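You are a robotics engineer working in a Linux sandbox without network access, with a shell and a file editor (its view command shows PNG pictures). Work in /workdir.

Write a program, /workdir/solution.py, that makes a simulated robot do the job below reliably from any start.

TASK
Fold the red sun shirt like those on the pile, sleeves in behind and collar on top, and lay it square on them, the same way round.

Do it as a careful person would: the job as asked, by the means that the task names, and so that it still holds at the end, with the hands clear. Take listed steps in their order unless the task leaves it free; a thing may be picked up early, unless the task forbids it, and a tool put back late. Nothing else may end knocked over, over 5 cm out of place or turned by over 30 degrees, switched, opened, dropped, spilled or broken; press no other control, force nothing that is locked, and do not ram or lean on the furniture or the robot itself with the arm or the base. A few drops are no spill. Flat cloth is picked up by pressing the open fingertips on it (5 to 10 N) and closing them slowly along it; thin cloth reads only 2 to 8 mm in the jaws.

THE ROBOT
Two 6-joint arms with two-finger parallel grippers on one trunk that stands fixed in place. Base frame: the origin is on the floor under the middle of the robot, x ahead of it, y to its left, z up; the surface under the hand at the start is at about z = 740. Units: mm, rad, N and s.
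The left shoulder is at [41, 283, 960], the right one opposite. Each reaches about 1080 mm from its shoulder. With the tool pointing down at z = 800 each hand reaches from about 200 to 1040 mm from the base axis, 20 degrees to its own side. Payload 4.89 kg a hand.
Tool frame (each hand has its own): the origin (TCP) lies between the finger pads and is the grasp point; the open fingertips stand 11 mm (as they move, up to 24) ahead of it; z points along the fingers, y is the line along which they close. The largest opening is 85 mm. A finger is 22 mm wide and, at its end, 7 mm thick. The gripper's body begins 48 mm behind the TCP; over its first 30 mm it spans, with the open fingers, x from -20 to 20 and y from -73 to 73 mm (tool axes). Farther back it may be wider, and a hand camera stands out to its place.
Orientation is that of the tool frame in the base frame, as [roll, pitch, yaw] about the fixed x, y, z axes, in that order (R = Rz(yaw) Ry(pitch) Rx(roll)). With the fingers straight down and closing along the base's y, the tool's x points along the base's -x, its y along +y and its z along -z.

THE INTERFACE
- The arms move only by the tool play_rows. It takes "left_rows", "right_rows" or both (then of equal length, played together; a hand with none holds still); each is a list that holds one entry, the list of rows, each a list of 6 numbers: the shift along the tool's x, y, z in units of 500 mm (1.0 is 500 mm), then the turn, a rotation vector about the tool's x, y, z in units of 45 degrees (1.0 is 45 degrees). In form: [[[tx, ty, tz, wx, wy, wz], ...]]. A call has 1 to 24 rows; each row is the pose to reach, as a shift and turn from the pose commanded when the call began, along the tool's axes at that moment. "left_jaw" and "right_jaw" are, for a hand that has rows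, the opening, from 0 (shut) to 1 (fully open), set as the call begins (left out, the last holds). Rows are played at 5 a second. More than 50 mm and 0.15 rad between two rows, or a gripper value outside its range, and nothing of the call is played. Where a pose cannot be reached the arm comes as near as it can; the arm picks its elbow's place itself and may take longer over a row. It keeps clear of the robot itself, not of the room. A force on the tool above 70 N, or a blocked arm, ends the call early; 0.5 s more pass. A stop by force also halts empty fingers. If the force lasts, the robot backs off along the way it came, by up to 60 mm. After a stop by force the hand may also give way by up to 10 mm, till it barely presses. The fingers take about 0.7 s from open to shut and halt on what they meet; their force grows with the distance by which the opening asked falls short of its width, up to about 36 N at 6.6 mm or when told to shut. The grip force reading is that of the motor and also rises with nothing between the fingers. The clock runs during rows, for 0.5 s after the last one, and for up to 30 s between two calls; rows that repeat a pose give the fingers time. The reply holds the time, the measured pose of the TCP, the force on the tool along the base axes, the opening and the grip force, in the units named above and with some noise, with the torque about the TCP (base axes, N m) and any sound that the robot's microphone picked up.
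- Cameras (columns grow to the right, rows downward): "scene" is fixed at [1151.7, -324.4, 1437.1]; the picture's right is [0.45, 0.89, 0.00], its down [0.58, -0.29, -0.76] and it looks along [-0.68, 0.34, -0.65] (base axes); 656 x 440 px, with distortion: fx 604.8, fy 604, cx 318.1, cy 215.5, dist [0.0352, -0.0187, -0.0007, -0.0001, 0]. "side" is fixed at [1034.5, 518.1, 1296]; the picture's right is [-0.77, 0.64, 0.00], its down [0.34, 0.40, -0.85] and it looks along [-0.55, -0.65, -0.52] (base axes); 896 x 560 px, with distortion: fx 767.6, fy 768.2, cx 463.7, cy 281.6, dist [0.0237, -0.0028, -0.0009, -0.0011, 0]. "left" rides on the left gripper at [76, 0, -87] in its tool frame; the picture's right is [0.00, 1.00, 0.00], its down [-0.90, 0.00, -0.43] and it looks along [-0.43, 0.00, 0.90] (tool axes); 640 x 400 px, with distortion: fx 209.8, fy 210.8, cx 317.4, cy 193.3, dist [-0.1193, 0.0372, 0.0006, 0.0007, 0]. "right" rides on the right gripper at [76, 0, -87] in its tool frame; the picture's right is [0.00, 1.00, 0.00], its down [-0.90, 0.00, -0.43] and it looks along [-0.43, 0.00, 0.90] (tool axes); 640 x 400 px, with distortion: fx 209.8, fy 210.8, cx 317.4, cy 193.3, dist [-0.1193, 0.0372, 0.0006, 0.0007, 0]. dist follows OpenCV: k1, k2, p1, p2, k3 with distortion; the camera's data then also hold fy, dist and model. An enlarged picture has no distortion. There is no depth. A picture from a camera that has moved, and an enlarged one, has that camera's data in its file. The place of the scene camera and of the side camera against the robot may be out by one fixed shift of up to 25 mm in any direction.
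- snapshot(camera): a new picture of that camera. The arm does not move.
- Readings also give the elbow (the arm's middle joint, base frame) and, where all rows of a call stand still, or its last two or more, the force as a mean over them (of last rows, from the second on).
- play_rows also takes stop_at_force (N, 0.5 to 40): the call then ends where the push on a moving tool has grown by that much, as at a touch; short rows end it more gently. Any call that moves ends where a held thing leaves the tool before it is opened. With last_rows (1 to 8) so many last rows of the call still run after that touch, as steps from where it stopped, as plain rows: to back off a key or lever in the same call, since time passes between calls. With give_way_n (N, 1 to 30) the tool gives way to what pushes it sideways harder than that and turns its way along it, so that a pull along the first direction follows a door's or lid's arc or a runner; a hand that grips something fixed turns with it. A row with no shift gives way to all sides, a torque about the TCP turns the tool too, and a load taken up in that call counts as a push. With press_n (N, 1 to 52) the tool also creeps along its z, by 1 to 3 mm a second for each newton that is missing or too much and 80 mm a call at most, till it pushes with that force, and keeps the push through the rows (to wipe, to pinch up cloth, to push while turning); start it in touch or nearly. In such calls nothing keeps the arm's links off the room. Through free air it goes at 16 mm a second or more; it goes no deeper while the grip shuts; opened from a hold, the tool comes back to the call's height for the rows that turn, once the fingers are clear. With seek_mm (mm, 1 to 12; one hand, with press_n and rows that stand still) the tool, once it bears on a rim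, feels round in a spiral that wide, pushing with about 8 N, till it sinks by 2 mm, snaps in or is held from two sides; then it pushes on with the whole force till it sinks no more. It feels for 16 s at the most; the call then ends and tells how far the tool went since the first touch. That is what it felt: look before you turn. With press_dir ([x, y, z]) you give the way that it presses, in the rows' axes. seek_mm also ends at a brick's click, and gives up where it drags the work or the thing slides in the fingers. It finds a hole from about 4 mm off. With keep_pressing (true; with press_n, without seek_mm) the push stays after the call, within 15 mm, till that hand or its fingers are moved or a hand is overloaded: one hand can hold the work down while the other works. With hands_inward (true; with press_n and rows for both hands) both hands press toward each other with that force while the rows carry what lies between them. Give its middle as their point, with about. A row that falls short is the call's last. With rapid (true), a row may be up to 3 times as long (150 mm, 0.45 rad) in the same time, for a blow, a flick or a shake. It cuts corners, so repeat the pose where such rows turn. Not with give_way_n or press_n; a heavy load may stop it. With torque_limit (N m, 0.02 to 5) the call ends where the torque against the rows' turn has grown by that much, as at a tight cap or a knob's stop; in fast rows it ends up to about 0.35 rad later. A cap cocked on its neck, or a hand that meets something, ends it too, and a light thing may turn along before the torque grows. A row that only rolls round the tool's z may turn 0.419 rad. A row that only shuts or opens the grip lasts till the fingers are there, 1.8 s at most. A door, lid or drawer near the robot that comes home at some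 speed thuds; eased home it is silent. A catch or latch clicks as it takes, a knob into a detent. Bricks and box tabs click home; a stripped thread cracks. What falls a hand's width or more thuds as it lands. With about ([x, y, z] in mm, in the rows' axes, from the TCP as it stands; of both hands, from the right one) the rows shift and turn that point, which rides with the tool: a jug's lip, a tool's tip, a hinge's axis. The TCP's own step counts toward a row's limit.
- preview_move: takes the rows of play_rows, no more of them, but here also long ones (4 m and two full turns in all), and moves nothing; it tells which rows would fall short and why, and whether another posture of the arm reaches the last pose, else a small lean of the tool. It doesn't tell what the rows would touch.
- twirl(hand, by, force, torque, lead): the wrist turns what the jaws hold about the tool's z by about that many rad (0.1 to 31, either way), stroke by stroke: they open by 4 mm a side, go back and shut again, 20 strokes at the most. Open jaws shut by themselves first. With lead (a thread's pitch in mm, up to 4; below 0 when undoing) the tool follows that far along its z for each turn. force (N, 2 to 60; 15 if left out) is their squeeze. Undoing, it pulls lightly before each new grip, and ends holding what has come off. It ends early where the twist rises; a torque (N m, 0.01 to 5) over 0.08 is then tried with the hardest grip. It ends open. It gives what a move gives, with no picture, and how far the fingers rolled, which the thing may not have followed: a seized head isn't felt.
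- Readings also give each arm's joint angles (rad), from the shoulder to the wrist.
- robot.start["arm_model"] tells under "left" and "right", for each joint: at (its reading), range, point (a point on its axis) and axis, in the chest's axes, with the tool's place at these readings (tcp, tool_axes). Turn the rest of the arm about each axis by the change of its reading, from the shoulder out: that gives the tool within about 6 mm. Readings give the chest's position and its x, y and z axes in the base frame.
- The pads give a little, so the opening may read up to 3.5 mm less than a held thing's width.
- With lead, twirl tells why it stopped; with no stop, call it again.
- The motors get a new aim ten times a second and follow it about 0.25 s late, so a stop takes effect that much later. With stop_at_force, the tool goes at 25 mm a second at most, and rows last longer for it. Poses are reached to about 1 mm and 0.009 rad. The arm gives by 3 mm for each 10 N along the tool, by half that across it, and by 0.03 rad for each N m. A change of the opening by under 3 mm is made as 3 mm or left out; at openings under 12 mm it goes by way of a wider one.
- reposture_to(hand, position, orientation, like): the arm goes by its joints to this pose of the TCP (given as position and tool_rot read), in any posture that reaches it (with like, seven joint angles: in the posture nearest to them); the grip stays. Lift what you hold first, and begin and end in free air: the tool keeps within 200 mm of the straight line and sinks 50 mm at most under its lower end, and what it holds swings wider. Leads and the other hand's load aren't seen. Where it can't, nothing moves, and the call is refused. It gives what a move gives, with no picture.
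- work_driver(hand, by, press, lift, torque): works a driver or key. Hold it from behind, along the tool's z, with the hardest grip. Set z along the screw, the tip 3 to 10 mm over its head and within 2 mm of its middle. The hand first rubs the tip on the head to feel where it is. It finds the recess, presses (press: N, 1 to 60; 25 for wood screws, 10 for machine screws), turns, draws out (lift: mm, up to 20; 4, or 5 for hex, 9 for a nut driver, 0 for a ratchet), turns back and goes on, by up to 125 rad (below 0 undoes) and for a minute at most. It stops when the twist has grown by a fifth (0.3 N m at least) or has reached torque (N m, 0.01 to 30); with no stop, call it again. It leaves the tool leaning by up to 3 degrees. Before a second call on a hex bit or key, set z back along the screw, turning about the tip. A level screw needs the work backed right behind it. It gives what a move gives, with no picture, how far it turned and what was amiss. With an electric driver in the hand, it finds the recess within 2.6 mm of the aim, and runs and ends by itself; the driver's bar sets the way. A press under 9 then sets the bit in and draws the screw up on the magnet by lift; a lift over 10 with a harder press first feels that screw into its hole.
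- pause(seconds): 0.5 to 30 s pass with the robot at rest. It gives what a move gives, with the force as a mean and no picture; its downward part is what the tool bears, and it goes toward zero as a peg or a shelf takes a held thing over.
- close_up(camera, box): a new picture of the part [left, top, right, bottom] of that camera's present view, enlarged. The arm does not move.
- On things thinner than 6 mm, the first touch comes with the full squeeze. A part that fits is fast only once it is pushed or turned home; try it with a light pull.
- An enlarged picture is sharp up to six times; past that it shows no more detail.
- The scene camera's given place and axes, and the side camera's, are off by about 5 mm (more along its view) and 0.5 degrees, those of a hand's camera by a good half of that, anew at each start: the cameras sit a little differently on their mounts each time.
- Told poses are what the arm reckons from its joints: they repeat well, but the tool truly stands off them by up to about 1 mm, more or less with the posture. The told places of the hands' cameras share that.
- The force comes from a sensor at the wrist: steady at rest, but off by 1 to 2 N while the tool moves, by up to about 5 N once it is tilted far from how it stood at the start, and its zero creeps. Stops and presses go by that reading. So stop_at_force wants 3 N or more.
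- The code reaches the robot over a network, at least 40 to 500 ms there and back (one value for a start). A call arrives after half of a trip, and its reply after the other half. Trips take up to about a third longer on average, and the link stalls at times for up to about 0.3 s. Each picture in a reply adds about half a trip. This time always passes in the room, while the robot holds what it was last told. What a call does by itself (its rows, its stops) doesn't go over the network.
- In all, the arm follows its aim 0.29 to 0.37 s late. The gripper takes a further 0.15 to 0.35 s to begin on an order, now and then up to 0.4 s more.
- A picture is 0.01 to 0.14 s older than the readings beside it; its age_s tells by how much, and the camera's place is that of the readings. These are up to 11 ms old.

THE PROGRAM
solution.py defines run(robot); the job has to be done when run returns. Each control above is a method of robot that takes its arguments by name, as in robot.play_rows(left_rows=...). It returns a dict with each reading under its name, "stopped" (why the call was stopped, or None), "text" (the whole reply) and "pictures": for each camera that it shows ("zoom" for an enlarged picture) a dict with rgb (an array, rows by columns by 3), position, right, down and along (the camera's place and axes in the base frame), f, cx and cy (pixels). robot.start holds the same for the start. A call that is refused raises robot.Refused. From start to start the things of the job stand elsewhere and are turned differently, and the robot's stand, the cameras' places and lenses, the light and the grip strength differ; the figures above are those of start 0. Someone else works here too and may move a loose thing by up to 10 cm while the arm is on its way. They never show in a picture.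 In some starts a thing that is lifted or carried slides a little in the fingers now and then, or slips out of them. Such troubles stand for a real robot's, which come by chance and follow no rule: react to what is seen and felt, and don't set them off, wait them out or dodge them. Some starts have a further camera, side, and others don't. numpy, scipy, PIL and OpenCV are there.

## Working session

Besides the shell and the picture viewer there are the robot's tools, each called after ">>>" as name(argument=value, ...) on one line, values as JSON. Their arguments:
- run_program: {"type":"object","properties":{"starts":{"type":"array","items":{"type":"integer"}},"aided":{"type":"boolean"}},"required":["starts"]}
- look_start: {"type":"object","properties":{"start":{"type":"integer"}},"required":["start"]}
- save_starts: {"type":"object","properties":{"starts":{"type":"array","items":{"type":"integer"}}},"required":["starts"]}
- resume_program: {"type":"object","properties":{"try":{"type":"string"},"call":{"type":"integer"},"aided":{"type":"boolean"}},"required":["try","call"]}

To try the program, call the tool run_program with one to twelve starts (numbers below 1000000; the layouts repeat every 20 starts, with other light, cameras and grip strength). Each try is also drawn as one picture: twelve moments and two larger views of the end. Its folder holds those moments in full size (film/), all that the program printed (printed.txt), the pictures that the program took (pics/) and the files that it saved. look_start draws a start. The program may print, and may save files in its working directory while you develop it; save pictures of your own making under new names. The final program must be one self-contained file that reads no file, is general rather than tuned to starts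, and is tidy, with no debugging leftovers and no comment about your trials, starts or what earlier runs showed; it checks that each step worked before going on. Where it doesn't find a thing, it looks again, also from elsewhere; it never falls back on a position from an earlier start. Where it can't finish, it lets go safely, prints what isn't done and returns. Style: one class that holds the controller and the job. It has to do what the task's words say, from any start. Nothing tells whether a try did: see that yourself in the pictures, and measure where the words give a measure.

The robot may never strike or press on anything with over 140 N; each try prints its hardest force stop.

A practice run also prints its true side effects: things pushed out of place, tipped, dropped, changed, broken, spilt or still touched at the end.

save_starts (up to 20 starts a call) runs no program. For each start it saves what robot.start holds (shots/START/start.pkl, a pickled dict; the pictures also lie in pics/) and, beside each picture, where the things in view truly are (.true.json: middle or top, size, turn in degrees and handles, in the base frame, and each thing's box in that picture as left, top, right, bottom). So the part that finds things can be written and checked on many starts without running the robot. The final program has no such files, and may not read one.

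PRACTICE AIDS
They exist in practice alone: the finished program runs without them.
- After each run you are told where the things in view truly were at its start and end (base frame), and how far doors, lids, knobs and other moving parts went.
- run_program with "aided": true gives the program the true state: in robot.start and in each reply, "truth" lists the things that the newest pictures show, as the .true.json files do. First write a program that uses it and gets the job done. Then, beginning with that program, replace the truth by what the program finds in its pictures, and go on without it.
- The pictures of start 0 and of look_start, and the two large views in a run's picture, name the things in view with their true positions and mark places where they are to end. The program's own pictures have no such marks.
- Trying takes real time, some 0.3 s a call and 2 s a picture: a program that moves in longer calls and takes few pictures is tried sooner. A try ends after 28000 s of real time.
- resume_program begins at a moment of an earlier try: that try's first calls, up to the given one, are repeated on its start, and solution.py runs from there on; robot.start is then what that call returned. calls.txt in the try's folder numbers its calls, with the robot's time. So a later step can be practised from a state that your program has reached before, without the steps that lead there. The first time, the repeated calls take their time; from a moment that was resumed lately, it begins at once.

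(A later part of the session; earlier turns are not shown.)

View /workdir/dev/all_right.png

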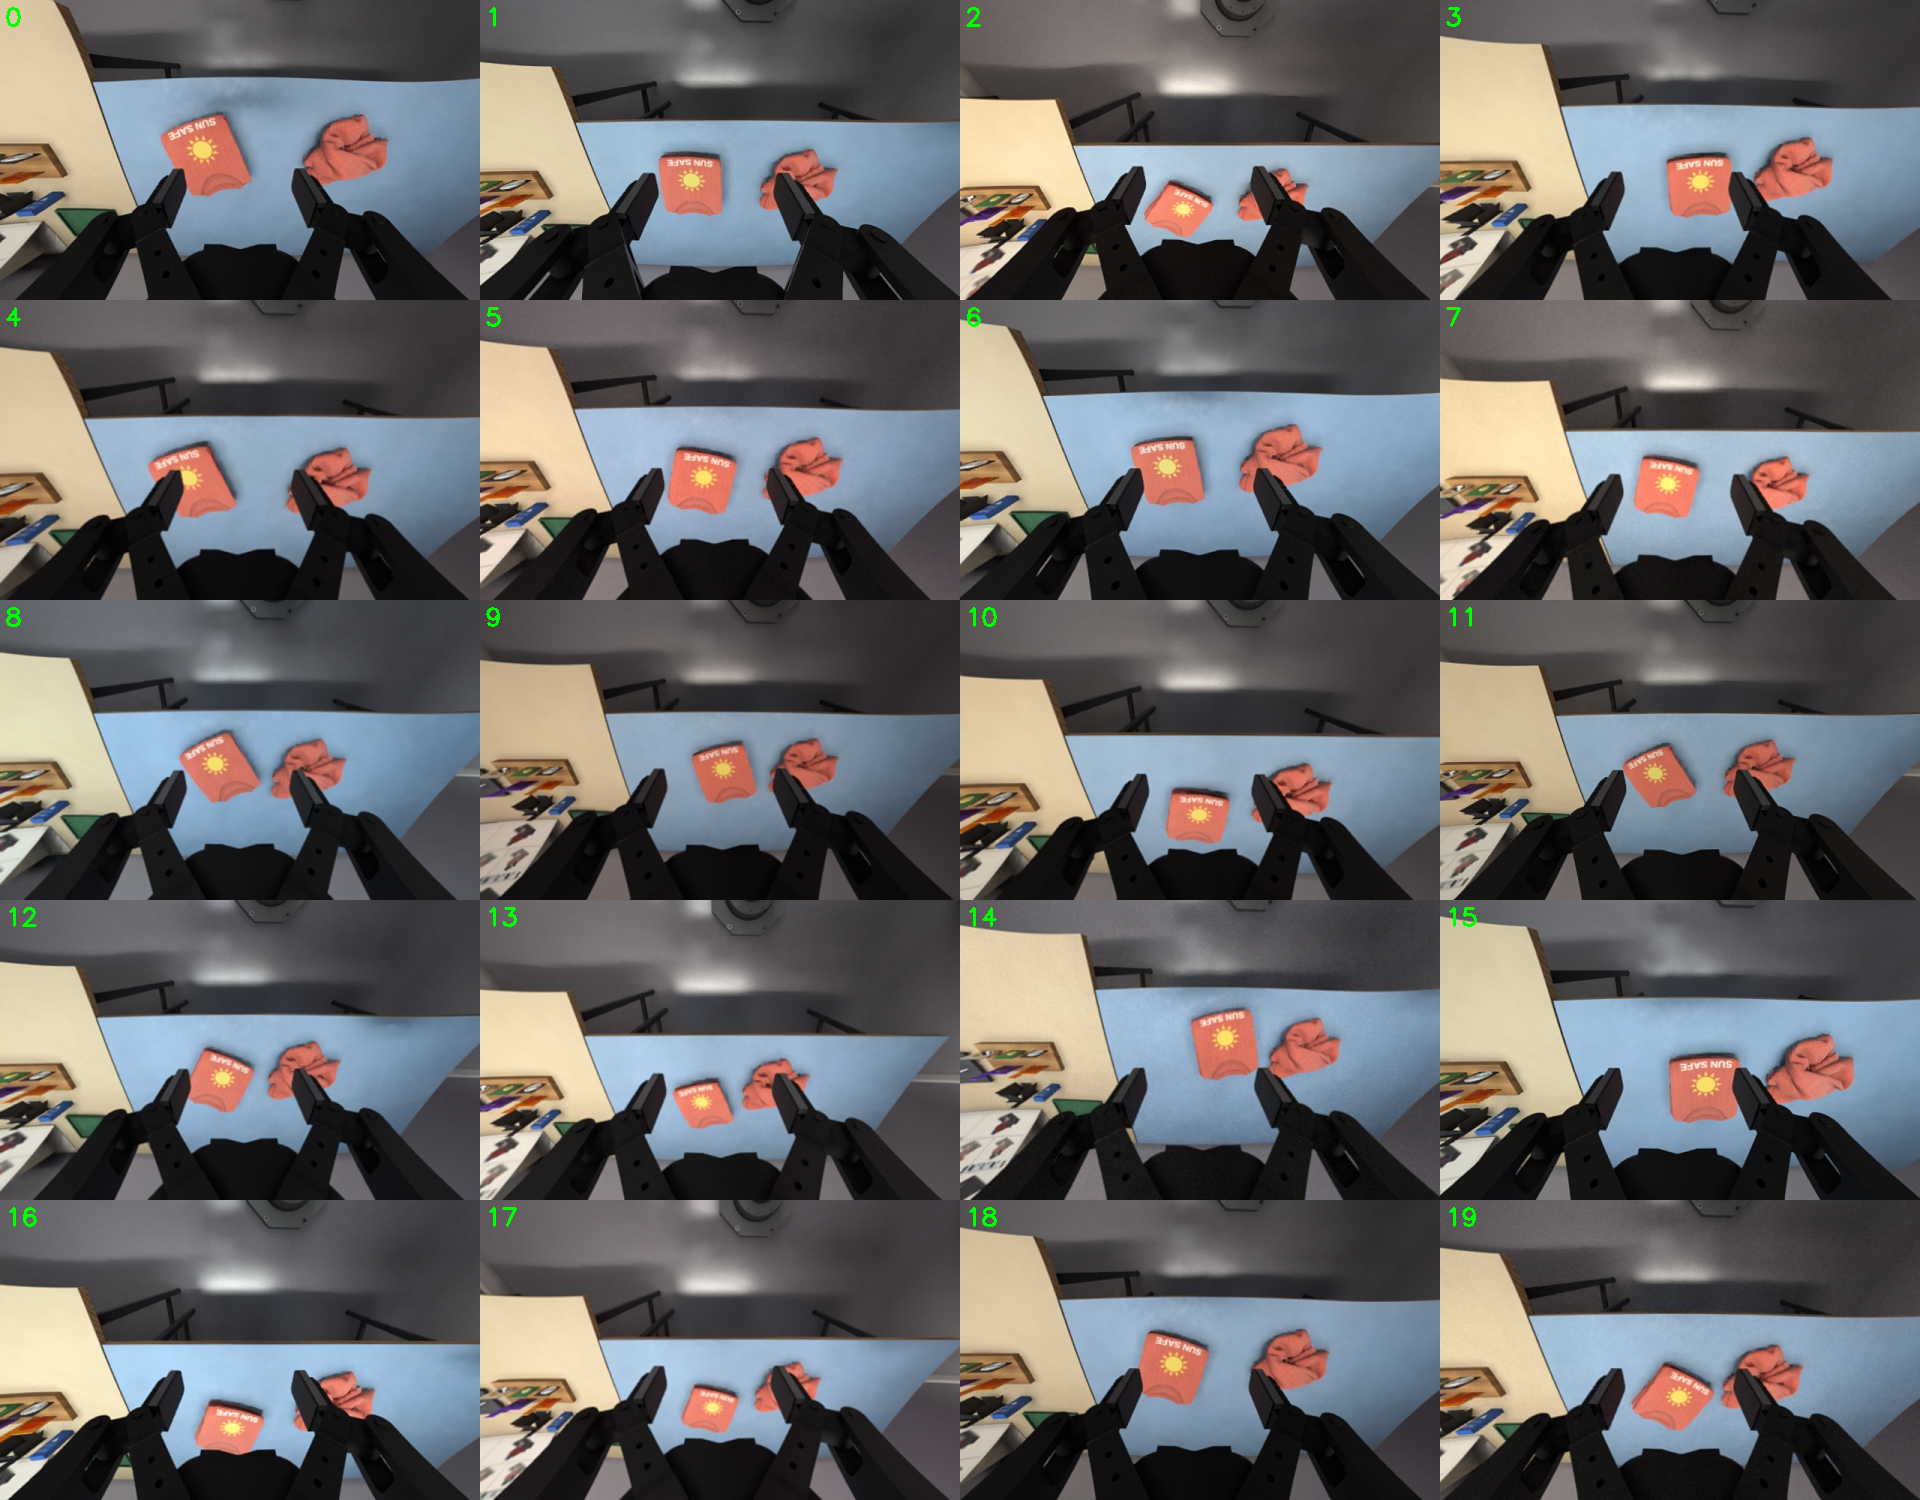

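View /workdir/dev/all_scene.png

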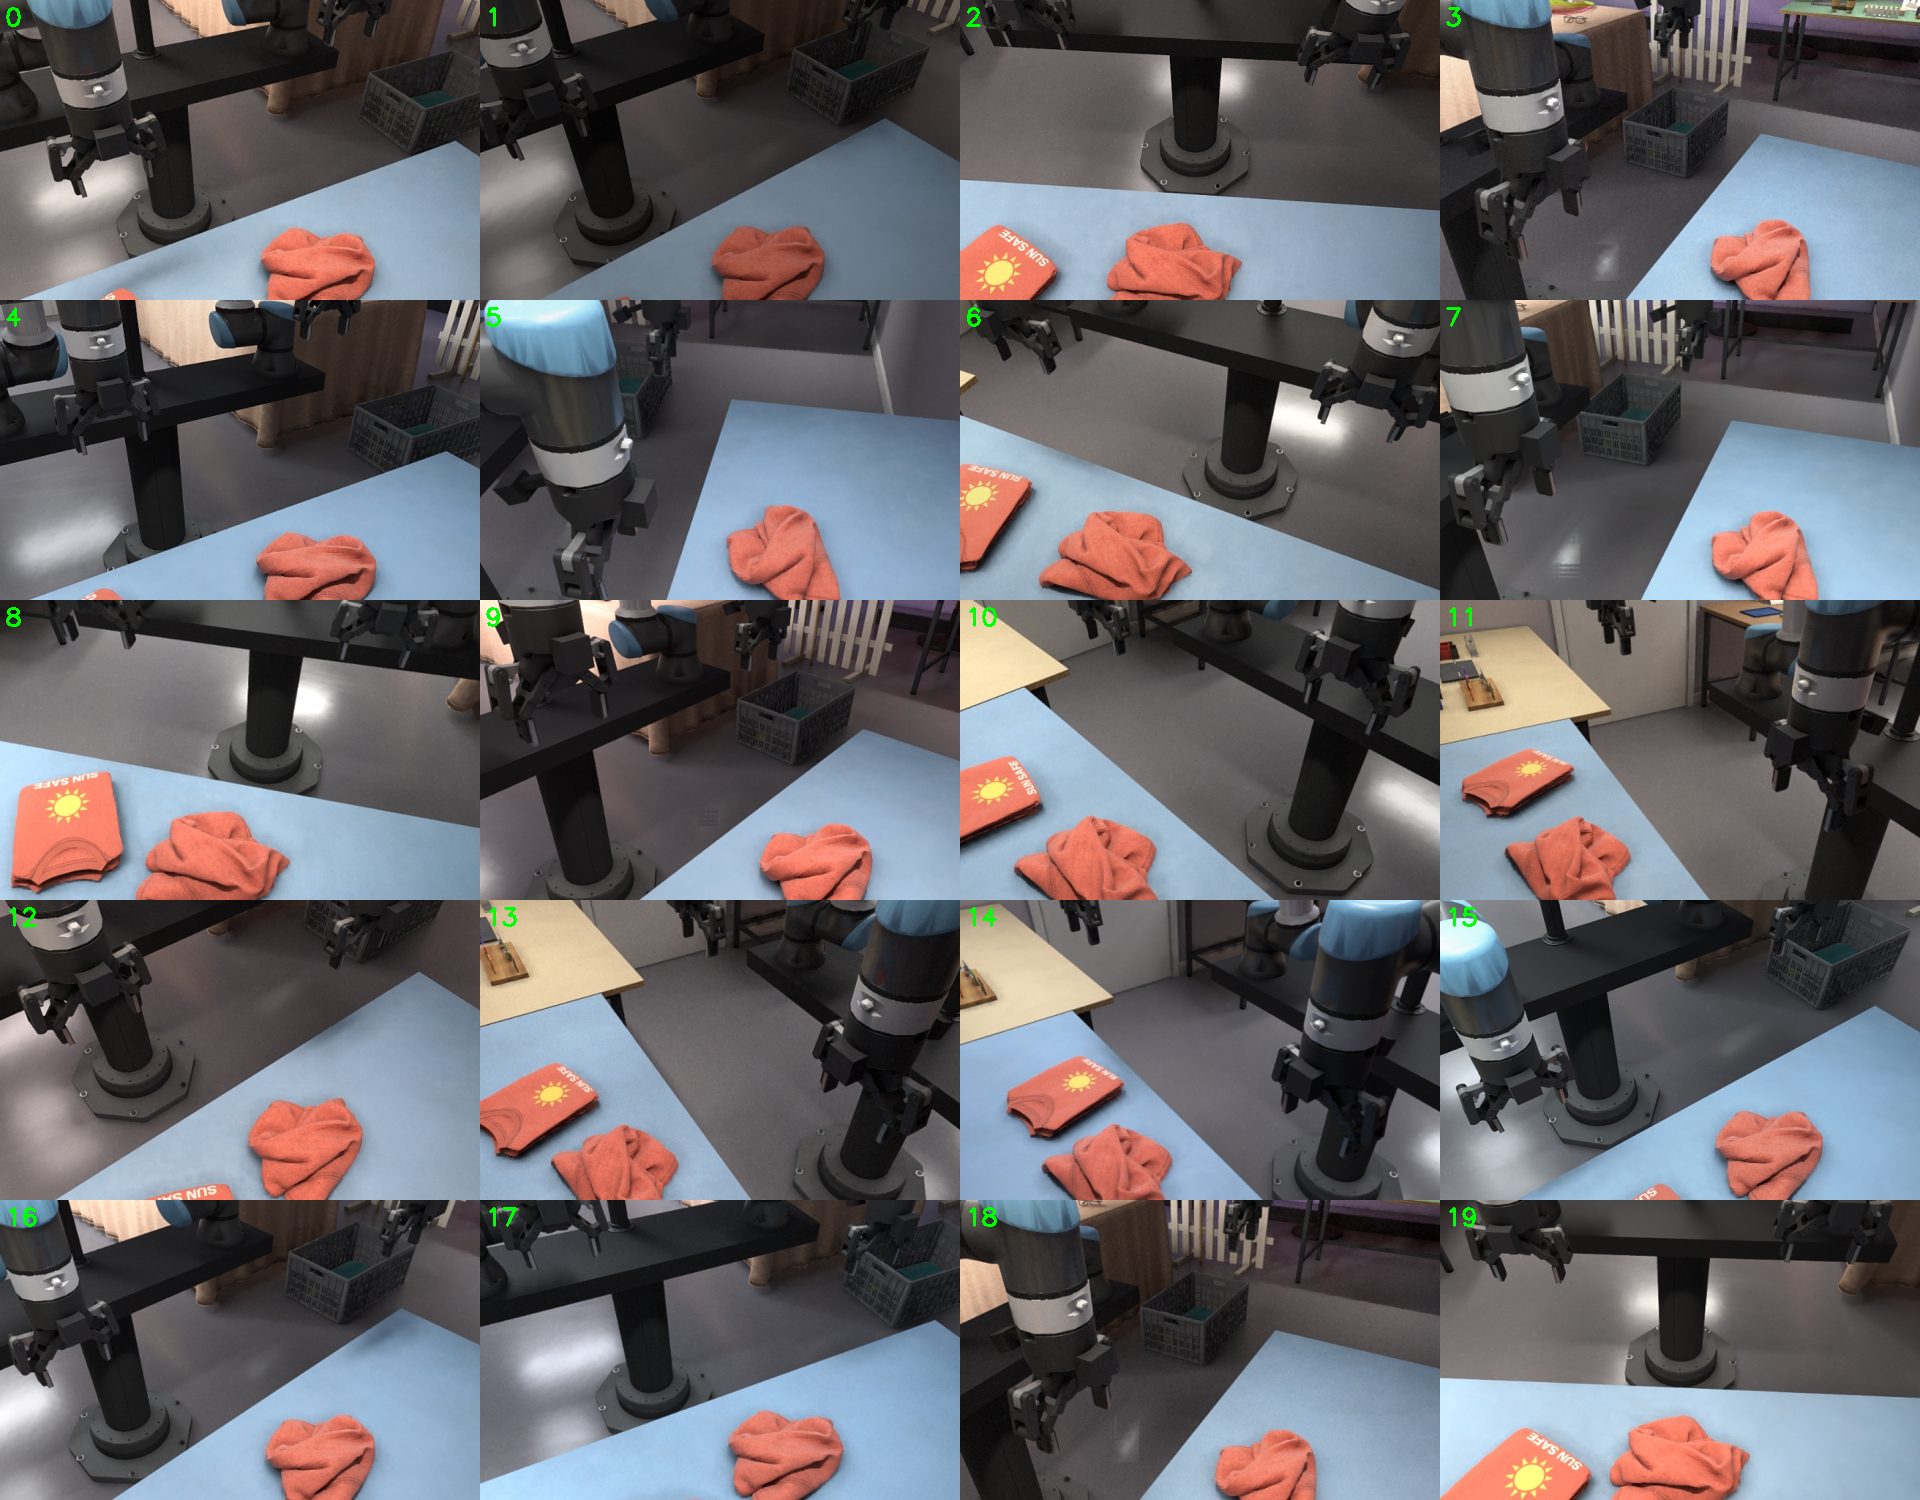

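```bash
cd /workdir; cat > dev/geo.py <<'EOF'
import numpy as np, cv2, json
def project(p, P):
    P=np.asarray(P,float); d=P-np.asarray(p['position'])
    z=d@np.asarray(p['along']); z=np.where(z>1e-3,z,1e-3)
    x=d@np.asarray(p['right'])/z; y=d@np.asarray(p['down'])/z
    k1,k2,p1,p2,k3=p.get('dist',[0]*5) if p.get('dist') is not None else [0]*5
    r2=x*x+y*y; g=1+k1*r2+k2*r2*r2+k3*r2**3
    xd=x*g+2*p1*x*y+p2*(r2+2*x*x); yd=y*g+p1*(r2+2*y*y)+2*p2*x*y
    return np.stack([p['f']*xd+p['cx'],p.get('fy',p['f'])*yd+p['cy']],-1)
def ortho(p,z=740,x0=500,x1=1400,y0=-800,y1=800,s=1.0):
    xs=np.arange(x1,x0,-s); ys=np.arange(y1,y0,-s)
    X,Y=np.meshgrid(xs,ys,indexing='ij')
    uv=project(p,np.stack([X,Y,np.full_like(X,z)],-1)).astype(np.float32)
    return cv2.remap(p['rgb'],uv[...,0],uv[...,1],cv2.INTER_LINEAR)
def grid(im,x1,y1,s=1.0,step=100):
    im=im.copy(); h,w=im.shape[:2]
    for x in range(int(x1//step*step),int(x1-h*s),-step):
        r=int((x1-x)/s); cv2.line(im,(0,r),(8,r),(0,255,0),1); cv2.putText(im,str(x),(10,r+4),0,0.4,(0,255,0),1)
        for y in range(int(y1//step*step),int(y1-w*s),-step):
            cv2.drawMarker(im,(int((y1-y)/s),r),(0,255,0),cv2.MARKER_CROSS,5,1)
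    for y in range(int(y1//step*step),int(y1-w*s),-step):
        c=int((y1-y)/s); cv2.putText(im,str(y),(c-12,12),0,0.4,(0,255,0),1)
    return im
def load(path):
    p=json.load(open(path[:-4]+'.json')); p['rgb']=cv2.imread(path)[...,::-1].copy(); return p
EOF
python3 -c "
import sys; sys.path.insert(0,'dev')
from geo import *
import pickle
s=pickle.load(open('shots/14/start.pkl','rb'))
a=grid(ortho(s['pictures']['right'],s=1.5),1400,800,1.5); b=grid(ortho(s['pictures']['left'],s=1.5),1400,800,1.5)
cv2.imwrite('dev/o.png',np.vstack([a,b])[...,::-1])
"
```

```text
(no output)
```

View /workdir/dev/o.png

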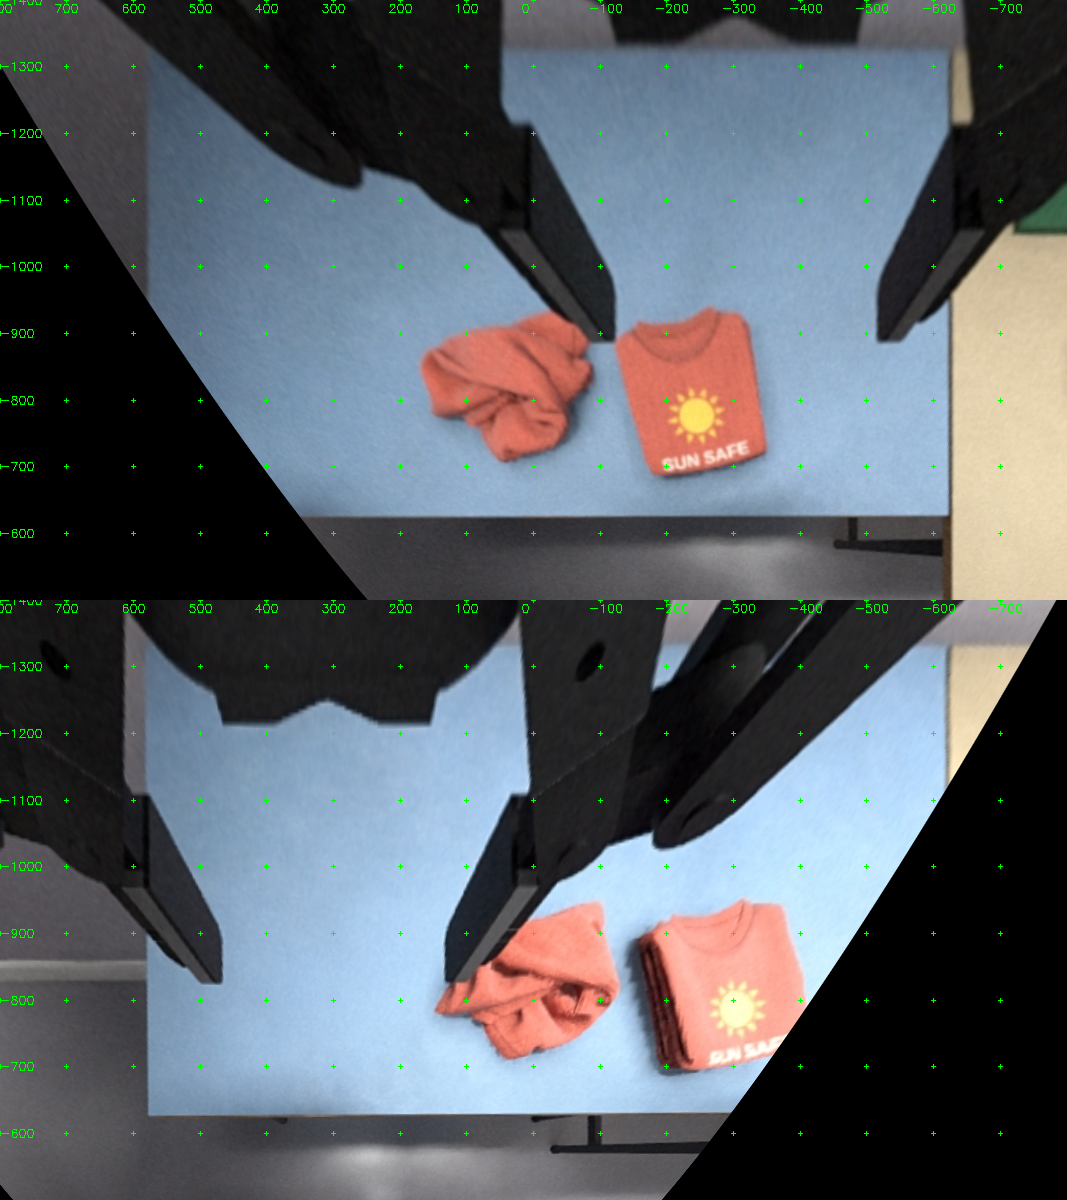

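```bash
cd /workdir; cat > solution.py <<'EOF'
import numpy as np, cv2, time, os
from scipy.spatial.transform import Rotation as Rot, Slerp

def ori(yaw=0.0, tilt=0.0, tdir=0.0):
    """Tool down; yaw about vertical (deg); fingers leaned by tilt (deg) toward heading tdir."""
    base = Rot.from_matrix(np.diag([-1.0, 1.0, -1.0]))
    t = np.radians(tdir)
    return Rot.from_rotvec(np.radians(tilt) * np.array([np.sin(t), -np.cos(t), 0])) * Rot.from_euler('z', yaw, degrees=True) * base

class Job:
    def __init__(s, robot):
        s.r = robot; s.last = robot.start; s.t0=time.time()
        s.cmd = {h: s.meas(h) for h in ('left', 'right')}
    def meas(s, h):
        return np.array(s.last[h + '_position'], float), Rot.from_euler('xyz', s.last[h + '_tool_rot'])
    def play(s, paths, jaw=None, **kw):
        a = dict(kw)
        for h, path in paths.items():
            p0, r0 = s.cmd[h]
            a[h + '_rows'] = [[[*(r0.inv().apply(p - p0) / 500).tolist(), *((r0.inv() * r).as_rotvec() / (np.pi / 4)).tolist()] for p, r in path]]
            if jaw and h in jaw: a[h + '_jaw'] = jaw[h]
        t=time.time()
        s.last = s.r.play_rows(**a)
        for h, path in paths.items():
            p, r = s.meas(h)
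            err=np.linalg.norm(p - path[-1][0])
            s.cmd[h] = (p, r) if (s.last['stopped'] or 'press_n' in kw or err>5) else path[-1]
            print('  play', h, len(path), kw, 't', s.last['time'], 'pos', p, 'err %.1f'%err, 'F', s.last[h+'_ft_force'], 'w', s.last[h+'_width'], s.last['stopped'], 'real %.1f'%(time.time()-t), list(s.last.get('pictures',{})))
        return s.last
    def move(s, goals, step=45, jaw=None, **kw):
        n = 1
        for h, (p, r) in goals.items():
            p0, r0 = s.cmd[h]
            n = max(n, int(np.ceil(np.linalg.norm(np.array(p) - p0) / step)), int(np.ceil((r0.inv() * r).magnitude() / 0.14)))
        paths = {}
        for h, (p, r) in goals.items():
            p0, r0 = s.cmd[h]; rv = (r0.inv() * r).as_rotvec()
            paths[h] = [(p0 + (np.array(p, float) - p0) * k / n, r0 * Rot.from_rotvec(rv * k / n)) for k in range(1, n + 1)]
        for i in range(0, n, 24):
            s.play({h: p[i:i + 24] for h, p in paths.items()}, jaw, **kw)
            if s.last['stopped']: break
        return s.last
    def snap(s, cam):
        t=time.time(); s.last = s.r.snapshot(camera=cam); print('snap',cam,time.time()-t)
        return s.last['pictures'][cam]

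def run(robot):
    print(os.getcwd(), os.listdir('.'), os.path.exists('/workdir/dev/geo.py'), os.cpu_count())
    j = Job(robot)
    j.move({'left': ([850, 50, 1000], ori(0, -25)), 'right': ([700, -400, 1100], ori())})
    print(j.last['text'])
    j.snap('left')
    j.move({'left': ([840, 20, 860], ori())})
    j.move({'left': ([840, 20, 745], ori())}, stop_at_force=6)
    print(j.last['text'])
    j.snap('left')
    j.play({'left': [j.cmd['left']] * 6}, {'left': 0}, press_n=7)
    print(j.last['text'])
    j.move({'left': ([800, 150, 1300], ori())}, step=35)
    j.move({'right': ([750, -250, 1050], ori(90, 65, 90))})
    print(j.last['text'])
    j.snap('right'); j.snap('scene'); j.snap('side')
EOF
```

```text
(no output)
```

>>> run_program(starts=[0], aided=true)

```text
start 0: the program ran to its end; ended at 22 s after 11 calls; force stops 0; side effects: shirt is still touched; picture: runs/002_start0/film.png
truly, at the start (base frame, mm): red sun shirt middle [822.0, 9.0, 766.0], its own corners (two of the hem, then the upper outer ends) [[840.0, 1.0, 741.0], [806.0, 60.0, 741.0], [784.0, 96.0, 745.0], [888.0, -64.0, 741.0]], the middle of its top edge [822.0, 124.0, 741.0], 24% lying open; folded sun shirt middle [832.0, -353.0, 771.0], turned -72.0 degrees; folded sun shirt middle [845.0, -353.0, 750.0], turned -74.0 degrees
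truly, at the end (base frame, mm): red sun shirt middle [795.0, 105.0, 1105.0], its own corners (two of the hem, then the upper outer ends) [[821.0, 120.0, 1099.0], [775.0, 113.0, 1066.0], [749.0, 144.0, 1079.0], [852.0, 104.0, 1037.0]], the middle of its top edge [795.0, 167.0, 1052.0], 15% lying open; folded sun shirt middle [832.0, -353.0, 771.0], turned -72.0 degrees; folded sun shirt middle [845.0, -353.0, 750.0], turned -74.0 degrees
asp_force: 0.2
right_joint angles: [-0.131, 0.326, 0.0, 1.344, 1.672, 1.571, -0.131]
right_elbow: [196.0, -431.2, 1362.9]
left joints allow a turn about the tool's z of: [3.316, -2.618]
chest position: [0.2, -0.0, 960.2]
chest axes: [[1.0, 0.0, 0.0001], [0.0, 1.0, 0.0], [-0.0001, 0.0, 1.0]]
stopped in row 3 (left hand): the force on the tool changed by as much as was asked; the commanded pose now lies on the row's line, as far along as the tool got
snap left 1.8987324237823486
  play left 6 {'press_n': 7} t 14.1 pos [840.2  20.4 777.6] err 12.5 F [1.3, -0.8, 7.5] w 19.1 None real 32.4 []
time: 14.1
left_position: [840.2, 20.4, 777.6]
left_tool_rot: [-3.14, 0.0, 3.14]
left_ft_force: [1.3, -0.8, 7.5]
left_mean force: [1.16, -0.54, 8.39]
left_ft_torque: [0.0, 0.06, -0.12]
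left_width: 19.1
left_grasp_force: 33.2
left_joint angles: [0.319, 1.161, 0.0, 0.693, 1.855, 1.569, 0.318]
left_elbow: [428.1, 291.1, 1128.9]
right_position: [698.5, -368.7, 1081.8]
right_tool_rot: [3.141, 0.002, -3.14]
right_ft_force: [0.0, -0.1, 0.1]
right_mean force: [0.1, 0.04, -0.17]
right_ft_torque: [0.01, -0.01, 0.0]
right_width: 85.0
right_grasp_force: 0.0
right_joint angles: [-0.131, 0.326, 0.0, 1.344, 1.672, 1.571, -0.131]
right_elbow: [196.0, -431.2, 1362.9]
left joints allow a turn about the tool's z of: [3.316, -2.618]
chest position: [0.1, -0.0, 960.2]
chest axes: [[1.0, 0.0, 0.0002], [0.0, 1.0, 0.0], [-0.0002, 0.0, 1.0]]
  play left 16 {} t 17.4 pos [ 808.7  112.2 1143.4] err 161.3 F [-0.1, -0.2, 0.2] w 18.3 None real 44.6 []
  play right 14 {} t 21.0 pos [ 749.6 -250.2 1049.8] err 0.5 F [0.2, -0.1, -0.3] w 85.0 None real 20.6 []
time: 21.0
left_position: [809.2, 112.0, 1142.9]
left_tool_rot: [-3.141, 0.003, -3.14]
left_ft_force: [-0.1, 0.0, -0.4]
left_ft_torque: [0.01, -0.03, -0.06]
left_width: 18.3
left_grasp_force: 31.4
left_joint angles: [0.225, 1.014, 0.0, 0.019, 1.038, 1.573, 0.225]
left_elbow: [410.0, 333.2, 1184.1]
right_position: [749.6, -250.2, 1049.8]
right_tool_rot: [-3.141, 1.131, -1.574]
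right_ft_force: [0.2, -0.1, -0.3]
right_ft_torque: [0.01, 0.04, 0.07]
right_width: 85.0
right_grasp_force: 0.1
right_joint angles: [-0.267, 0.538, 0.0, 1.354, 1.388, 0.508, -2.135]
right_elbow: [272.0, -470.9, 1325.1]
right joints allow a turn about the tool's z of: [5.061, -0.873]
chest position: [0.4, -0.0, 960.2]
chest axes: [[1.0, 0.0001, -0.0001], [-0.0001, 1.0, 0.0], [0.0001, 0.0, 1.0]]
snap right 1.788252830505371
snap scene 2.1012589931488037
snap side 2.6369118690490723
```

```bash
cd /workdir; ls -R runs | head -60; head -c 2500 runs/002_start0/printed.txt; cat runs/002_start0/calls.txt | cut -c1-200
```

```text
runs:
002_start0

runs/002_start0:
calls.txt
film
film.png
pics
printed.txt
solution.py

runs/002_start0/film:
00_0s.png
01_0s.png
02_10s.png
03_10s.png
04_10s.png
05_17s.png
06_17s.png
07_21s.png
08_21s.png
09_21s.png
10_22s.png
11_22s.png

runs/002_start0/pics:
000_left.json
000_left.png
000_right.json
000_right.png
000_scene.json
000_scene.png
000_side.json
000_side.png
002_left.json
002_left.png
006_left.json
006_left.png
011_right.json
011_right.png
012_scene.json
012_scene.png
013_side.json
013_side.png
/workdir/runs/002_start0 ['.link', 'solution.py', 'printed.txt', 'pics'] True 2
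  play left 8 {} t 2.5 pos [ 775.2   93.  1023. ] err 89.3 F [-0.2, -0.2, 0.5] w 85.0 None real 1.2 []
  play right 8 {} t 2.5 pos [ 698.8 -368.8 1081.6] err 36.2 F [0.1, 0.1, -0.2] w 85.0 None real 1.2 []
time: 2.5
left_position: [775.2, 93.0, 1023.0]
left_tool_rot: [-3.138, -0.319, 3.139]
left_ft_force: [-0.2, -0.2, 0.5]
left_ft_torque: [-0.01, -0.06, -0.01]
left_width: 85.0
left_grasp_force: 0.1
left_joint angles: [0.234, 1.138, 0.0, 0.054, 0.881, 1.496, 0.222]
left_elbow: [434.0, 323.9, 1138.1]
left hand out of reach, approached as far as the arm can: row 6 (row 6: joint 3 at its end (1 is at the shoulder); short by 4.0 mm and 0.0 rad)
right_position: [698.8, -368.8, 1081.6]
right_tool_rot: [3.141, 0.0, -3.14]
right_ft_force: [0.1, 0.1, -0.2]
right_ft_torque: [-0.01, 0.01, 0.0]
right_width: 85.0
right_grasp_force: 0.1
right_joint angles: [-0.131, 0.326, 0.0, 1.344, 1.672, 1.571, -0.131]
right_elbow: [196.0, -431.2, 1362.9]
left joints allow a turn about the tool's z of: [3.142, -2.793]
right joints allow a turn about the tool's z of: [3.142, -2.793]
chest position: [0.4, -0.0, 960.2]
chest axes: [[1.0, -0.0001, -0.0001], [0.0001, 1.0, 0.0], [0.0001, 0.0, 1.0]]
snap left 0.6903865337371826
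  play left 5 {} t 4.7 pos [839.   20.4 860.7] err 1.3 F [0.4, 0.3, 0.7] w 85.0 None real 1.0 []
  play left 3 {'stop_at_force': 6} t 9.8 pos [839.7  20.3 765.1] err 20.1 F [0.3, 0.1, 4.3] w 85.4 stopped in row 3 (left hand): the force on the tool changed by as much as was asked; the commanded pose now lies on the row's line, as far along as the tool got real 14.9 []
time: 9.8
left_position: [839.7, 20.3, 765.1]
left_tool_rot: [-3.14, 0.001, 3.142]
left_ft_force: [0.3, 0.1, 4.3]
left_ft_torque: [-0.05, 0.06, -0.01]
left_width: 85.4
left_grasp_force: 0.7
left_joint angles: [0.319, 1.171, 0.0, 0.705, 1.88, 1.569, 0.319]
left_elbow: [430.0, 289.9, 1124.9]
right_position: [698.6, -368.7, 1081.7]
right_tool_rot: [3.141, 0.0, -3.14]
right_ft_force: [0.2, 0.0, -0.2]
right_ft_torque: [0.01, 0.03, -0.01]
right_width: 85.0
right_grasp_force: 0.2
right_joint angles: [-0.131, 0.326, 0.0, 1.344, 1.672, 1.571, -0.131]
right_elbow: [196.0, -431.2, 1362.9]
left joints allow a turn about the tool's z of: [3.316, -2.618]
chest position: [0.2, -0.0, 960.2]
chest axes: [[1.0, 0.0, 0.0001], [0.0, 1.0, 0.0], [-0.0001, 0.0, 1.0]]
stopped in row 3 (left hand): the force on the tool changed by as much as was asked1 2.5 s play_rows
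2 2.6 s snapshot
3 4.7 s play_rows
4 9.8 s play_rows
5 9.9 s snapshot
6 14.1 s play_rows
7 17.4 s play_rows
8 21.0 s play_rows
9 21.2 s snapshot
10 21.4 s snapshot
11 21.7 s snapshot
```

View /workdir/runs/002_start0/film.png

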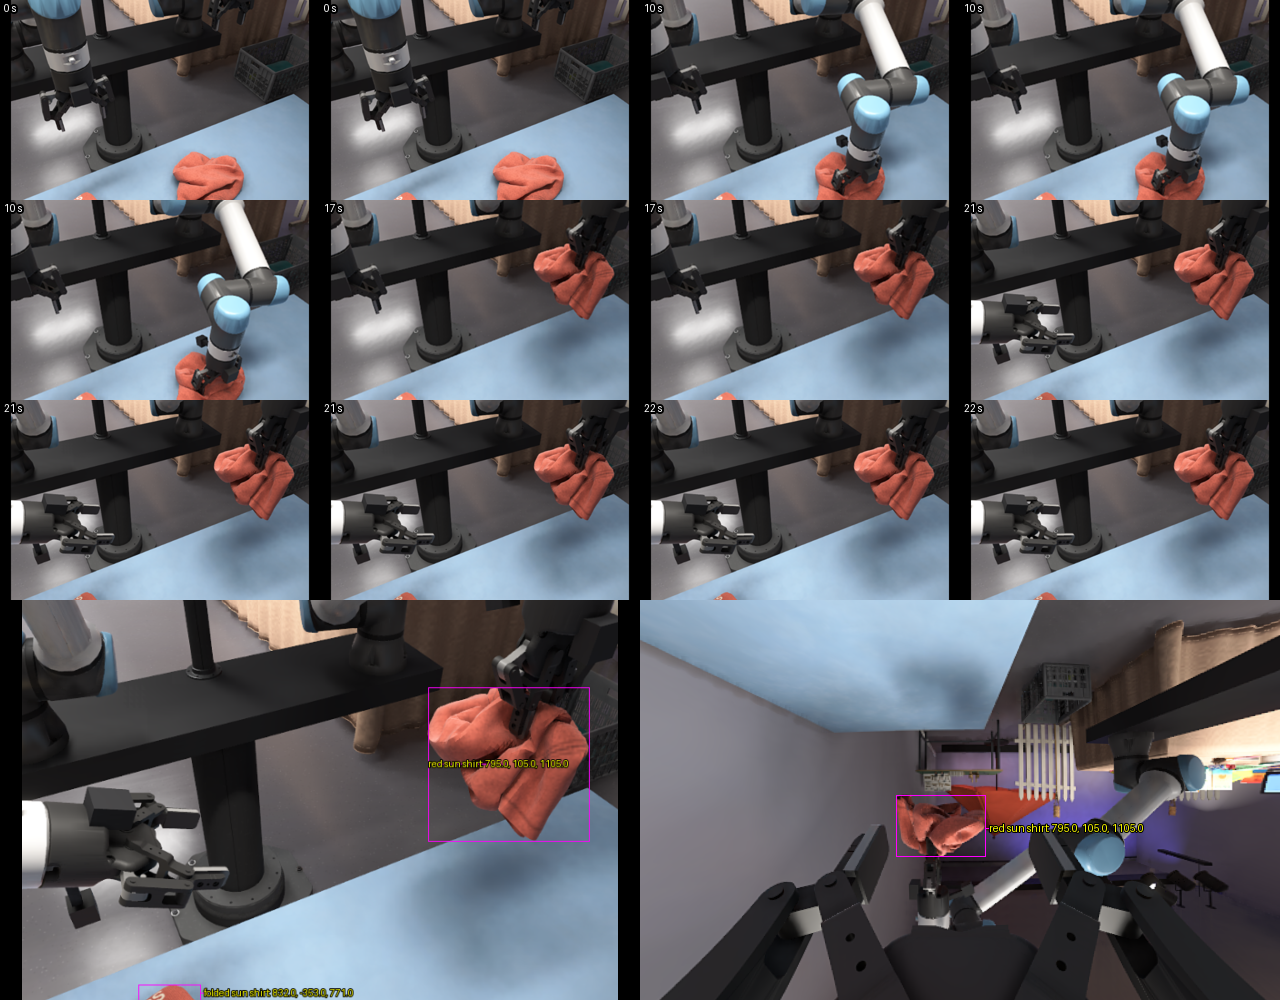

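```bash
cd /workdir; cat > dev/lib.py <<'EOF'
import numpy as np, cv2, time, os, pickle, sys
from scipy.spatial.transform import Rotation as Rot
from geo import *
TABLE=740.
def ori(yaw=0.0, tilt=0.0, tdir=0.0):
    base = Rot.from_matrix(np.diag([-1.0, 1.0, -1.0]))
    t = np.radians(tdir)
    return Rot.from_rotvec(np.radians(tilt) * np.array([np.sin(t), -np.cos(t), 0])) * Rot.from_euler('z', yaw, degrees=True) * base
def pitch(yaw,tilt): return ori(yaw,tilt,yaw)
class Arm:
    def __init__(s, m, chest):
        k=[i for i,a in enumerate(m['axis']) if np.linalg.norm(a)>.5]; s.k=k
        s.at=np.array(m['at'])[k]; s.rng=np.array(m['range'])[k]
        s.pt=np.array(m['point'])[k]+chest; s.ax=np.array(m['axis'])[k]; s.ax/=np.linalg.norm(s.ax,axis=1)[:,None]
        s.tcp=np.array(m['tcp'])+chest; s.R=np.array(m['tool_axes']).T
    def fk(s,q):
        R=np.eye(3); t=np.zeros(3); P=[];A=[]
        for i in range(6):
            P.append(R@s.pt[i]+t); A.append(R@s.ax[i])
            Ri=cv2.Rodrigues(s.ax[i]*(q[i]-s.at[i]))[0]
            t=t+R@(s.pt[i]-Ri@s.pt[i]); R=R@Ri
        return R@s.tcp+t, R@s.R, np.array(P), np.array(A)
    def ik(s,p,r,q):
        q=np.array(q,float); Rg=r.as_matrix()
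        for it in range(60):
            t,R,P,A=s.fk(q)
            e=np.r_[(p-t)/300,cv2.Rodrigues(Rg@R.T)[0].ravel()]
            if np.linalg.norm(e)<1e-3: return q,True
            J=np.vstack([np.cross(A,t-P).T/300,A.T])
            d=J.T@np.linalg.solve(J@J.T+2e-4*np.eye(6),e)
            q=q+d*min(1,.3/np.abs(d).max()); q[2]=max(q[2],.15)
        return q,False
class Job:
    def __init__(s, robot):
        s.r = robot; s.last = robot.start; s.t0=time.time(); s.n=0
        s.cmd = {h: s.meas(h) for h in ('left', 'right')}
        am=robot.start.get('arm_model') or pickle.load(open('/workdir/shots/0/start.pkl','rb'))['arm_model']
        s.arm={h:Arm(am[h],np.array([0,0,960.])) for h in s.cmd}
    def meas(s, h):
        return np.array(s.last[h + '_position'], float), Rot.from_euler('xyz', s.last[h + '_tool_rot'])
    def play(s, paths, jaw=None, **kw):
        a = dict(kw)
        for h, path in paths.items():
            p0, r0 = s.cmd[h]
            a[h + '_rows'] = [[[*(r0.inv().apply(np.array(p) - p0) / 500).tolist(), *((r0.inv() * r).as_rotvec() / (np.pi / 4)).tolist()] for p, r in path]]
            if jaw and h in jaw: a[h + '_jaw'] = jaw[h]
        t=time.time()
        s.last = s.r.play_rows(**a)
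        for h, path in paths.items():
            p, r = s.meas(h)
            err=np.linalg.norm(p - path[-1][0])
            s.cmd[h] = (p, r) if (s.last['stopped'] or 'press_n' in kw or err>5) else (np.array(path[-1][0],float),path[-1][1])
            print('  play', h, len(path), kw, 't', s.last['time'], 'pos', p, 'err %.1f'%err, 'F', s.last[h+'_ft_force'], 'w', s.last[h+'_width'], (s.last['stopped'] or '')[:70], 'real %.1f'%(time.time()-t), flush=True)
        for l in s.last['text'].split('\n'):
            if 'reach' in l or 'sound' in l or 'heard' in l: print('   !',l)
        return s.last
    def line(s, a, b, n):
        p0,r0=a; p,r=b; rv=(r0.inv()*r).as_rotvec(); p0=np.array(p0,float)
        return [(p0 + (np.array(p, float) - p0) * k / n, r0 * Rot.from_rotvec(rv * k / n)) for k in range(1, n + 1)]
    def path(s, *ways, step=45):
        cur={h:s.cmd[h] for h in ways[0]}; paths={h:[] for h in cur}
        for goals in ways:
            st=goals.get('step',step); goals={h:g for h,g in goals.items() if h!='step'}
            n=1
            for h,(p,r) in goals.items():
                n=max(n,int(np.ceil(np.linalg.norm(np.array(p)-cur[h][0])/st)),int(np.ceil((cur[h][1].inv()*r).magnitude()/0.145)))
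            for h,g in goals.items():
                paths[h]+=s.line(cur[h],g,n); cur[h]=g
        return paths
    def move(s, *ways, step=45, jaw=None, **kw):
        paths=s.path(*ways,step=step); n=len(next(iter(paths.values())))
        for i in range(0, n, 24):
            s.play({h: p[i:i + 24] for h, p in paths.items()}, jaw, **kw)
            if s.last['stopped']: break
        return s.last
    def snap(s, cam):
        s.last = s.r.snapshot(camera=cam)
        for t in s.last.get('truth') or []:
            if 'own_corners' in t: print('   truth',t['own_corners'],t['neck'],t['lies_open'])
        return s.last['pictures'][cam]
    def zoom(s, cam, box):
        s.last=s.r.close_up(camera=cam,box=[int(b) for b in box]); return s.last['pictures']['zoom']
    def save(s,name,im):
        s.n+=1; cv2.imwrite('%02d_%s.png'%(s.n,name),im[...,::-1])
def startno(): return int(os.getcwd().split('start')[-1].split('_')[0])
EOF
cat > dev/reach.py <<'EOF'
import sys; sys.path.insert(0,'/workdir/dev')
from lib import *
am=pickle.load(open('/workdir/shots/0/start.pkl','rb'))['arm_model']
for h,b in (('left',420),('right',-420)):
  a=Arm(am[h],np.array([0,0,960.]))
  for z,tilts in ((755,(0,15,25,35,45)),(1000,(0,25,45,70)),(1200,(0,30,60,90)),(1400,(45,70,90,110))):
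    for tilt in tilts:
        out=[]
        for y in (-200,-100,0,100,200,300,400,500):
            best=0;q=a.at
            for x in range(450,1200,10):
                yaw=np.degrees(np.arctan2(y-b,x-60))
                q,ok=a.ik(np.array([x,y,z]),pitch(yaw,tilt),q)
                if ok: best=x
                else: break
            out.append(best)
        print(h,z,tilt,out)
EOF
python3 dev/reach.py
```

```text
left 755 0 [740, 820, 880, 920, 950, 970, 980, 980]
left 755 15 [820, 890, 950, 990, 1010, 1030, 1040, 1040]
left 755 25 [860, 930, 980, 1020, 1050, 1070, 1070, 1070]
left 755 35 [890, 960, 1010, 1050, 1080, 1090, 1100, 1100]
left 755 45 [920, 980, 1030, 1070, 1090, 1110, 1120, 1110]
left 1000 0 [670, 760, 820, 870, 900, 920, 930, 930]
left 1000 25 [830, 900, 950, 990, 1020, 1040, 1040, 1040]
left 1000 45 [910, 970, 1020, 1060, 1090, 1100, 1110, 1110]
left 1000 70 [950, 1010, 1060, 1090, 1120, 1140, 1140, 1140]
left 1200 0 [510, 620, 700, 750, 790, 810, 820, 820]
left 1200 30 [750, 820, 880, 930, 960, 980, 980, 980]
left 1200 60 [890, 950, 1000, 1040, 1070, 1090, 1090, 1090]
left 1200 90 [910, 970, 1020, 1060, 1090, 1100, 1110, 1110]
left 1400 45 [660, 750, 810, 860, 890, 910, 920, 920]
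left 1400 70 [800, 870, 930, 970, 1000, 1010, 1020, 1020]
left 1400 90 [830, 900, 960, 1000, 1030, 1040, 1050, 1050]
left 1400 110 [810, 880, 940, 980, 1010, 1020, 1030, 1030]
right 755 0 [950, 920, 880, 820, 740, 630, 480, 0]
right 755 15 [1010, 990, 950, 890, 820, 730, 600, 0]
right 755 25 [1050, 1020, 980, 930, 860, 770, 660, 490]
right 755 35 [1080, 1050, 1010, 960, 890, 810, 700, 550]
right 755 45 [1090, 1070, 1030, 980, 920, 830, 730, 580]
right 1000 0 [900, 870, 820, 760, 670, 550, 0, 0]
right 1000 25 [1020, 990, 950, 900, 830, 730, 610, 0]
right 1000 45 [1090, 1060, 1020, 970, 910, 830, 720, 570]
right 1000 70 [1120, 1090, 1060, 1010, 950, 870, 770, 630]
right 1200 0 [790, 750, 700, 620, 510, 0, 0, 0]
right 1200 30 [960, 930, 880, 820, 750, 640, 490, 0]
right 1200 60 [1070, 1040, 1000, 950, 890, 800, 690, 540]
right 1200 90 [1090, 1060, 1020, 970, 910, 830, 720, 570]
right 1400 45 [890, 860, 810, 750, 660, 530, 0, 0]
right 1400 70 [1000, 970, 930, 870, 800, 700, 570, 0]
right 1400 90 [1030, 1000, 960, 900, 830, 740, 620, 0]
right 1400 110 [1010, 980, 940, 880, 810, 710, 580, 0]
```

```bash
cd /workdir; cat > solution.py <<'EOF'
import sys; sys.path.insert(0,'/workdir/dev')
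from lib import *
def look(j,name):
    j.move({'left': ([760,170,1230], pitch(-20,12))},jaw={'left':1})
    p=j.snap('left'); j.save(name,grid(ortho(p,x0=560,x1=1200,y0=-250,y1=620),1200,620))
    z=j.zoom('left',[170,60,470,260]); j.save(name+'z',grid(ortho(z,x0=560,x1=1200,y0=-250,y1=620),1200,620))
def run(robot):
    j=Job(robot); n=startno()
    pts={0:(835,135,-20,752),1:(905,-65,-35,752),2:(730,30,-30,752),3:(810,10,-30,790)}
    x,y,yaw,z=pts[n%4]
    j.move({'left': ([760,50,1000], pitch(-25,10)), 'right': ([650,-420,1100], ori())})
    if n==0:
        p=j.snap('left'); uv=project(p,[820,10,760]); j.zoom('left',[uv[0]-100,uv[1]-80,uv[0]+100,uv[1]+80])
    R=pitch(yaw,22 if n%4==1 else 5)
    j.move({'left':([x,y,850],R)},jaw={'left':0.45})
    j.move({'left':([x,y,800 if z<770 else z],R)})
    if z<770:
        j.move({'left':([x,y,745],R)},stop_at_force=5)
        j.play({'left':[j.cmd['left']]*3},{'left':0},press_n=6)
    else:
        j.play({'left':[j.cmd['left']]*3},{'left':0})
    j.snap('left')
    H=pitch(-25,70)
    j.move({'left':([x-20,y+20,950],pitch(yaw,25))},{'left':([820,80,1400],H)})
    j.move({'right': ([700,-380,1080], ori(-90,65,80))}) if 0 else j.move({'right': ([720,-330,1080], pitch(75,65))})
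    j.snap('right'); j.snap('side')
    p=np.array([820,80,1400.])
    j.play({'left':[(p+[0,0,dz],H) for dz in (-120,-120,0,0,-120,-120,0,0,-120,-120,0,0,0,0,0)]},rapid=True)
    j.snap('right'); j.snap('side')
    j.move({'left':([820,30,1200],pitch(-25,50))},{'left':([820,480,790],pitch(0,10))})
    j.play({'left':[j.cmd['left']]*2},{'left':1})
    j.move({'left':([820,480,900],pitch(0,10))})
    look(j,'laid')
EOF
```

```text
(no output)
```

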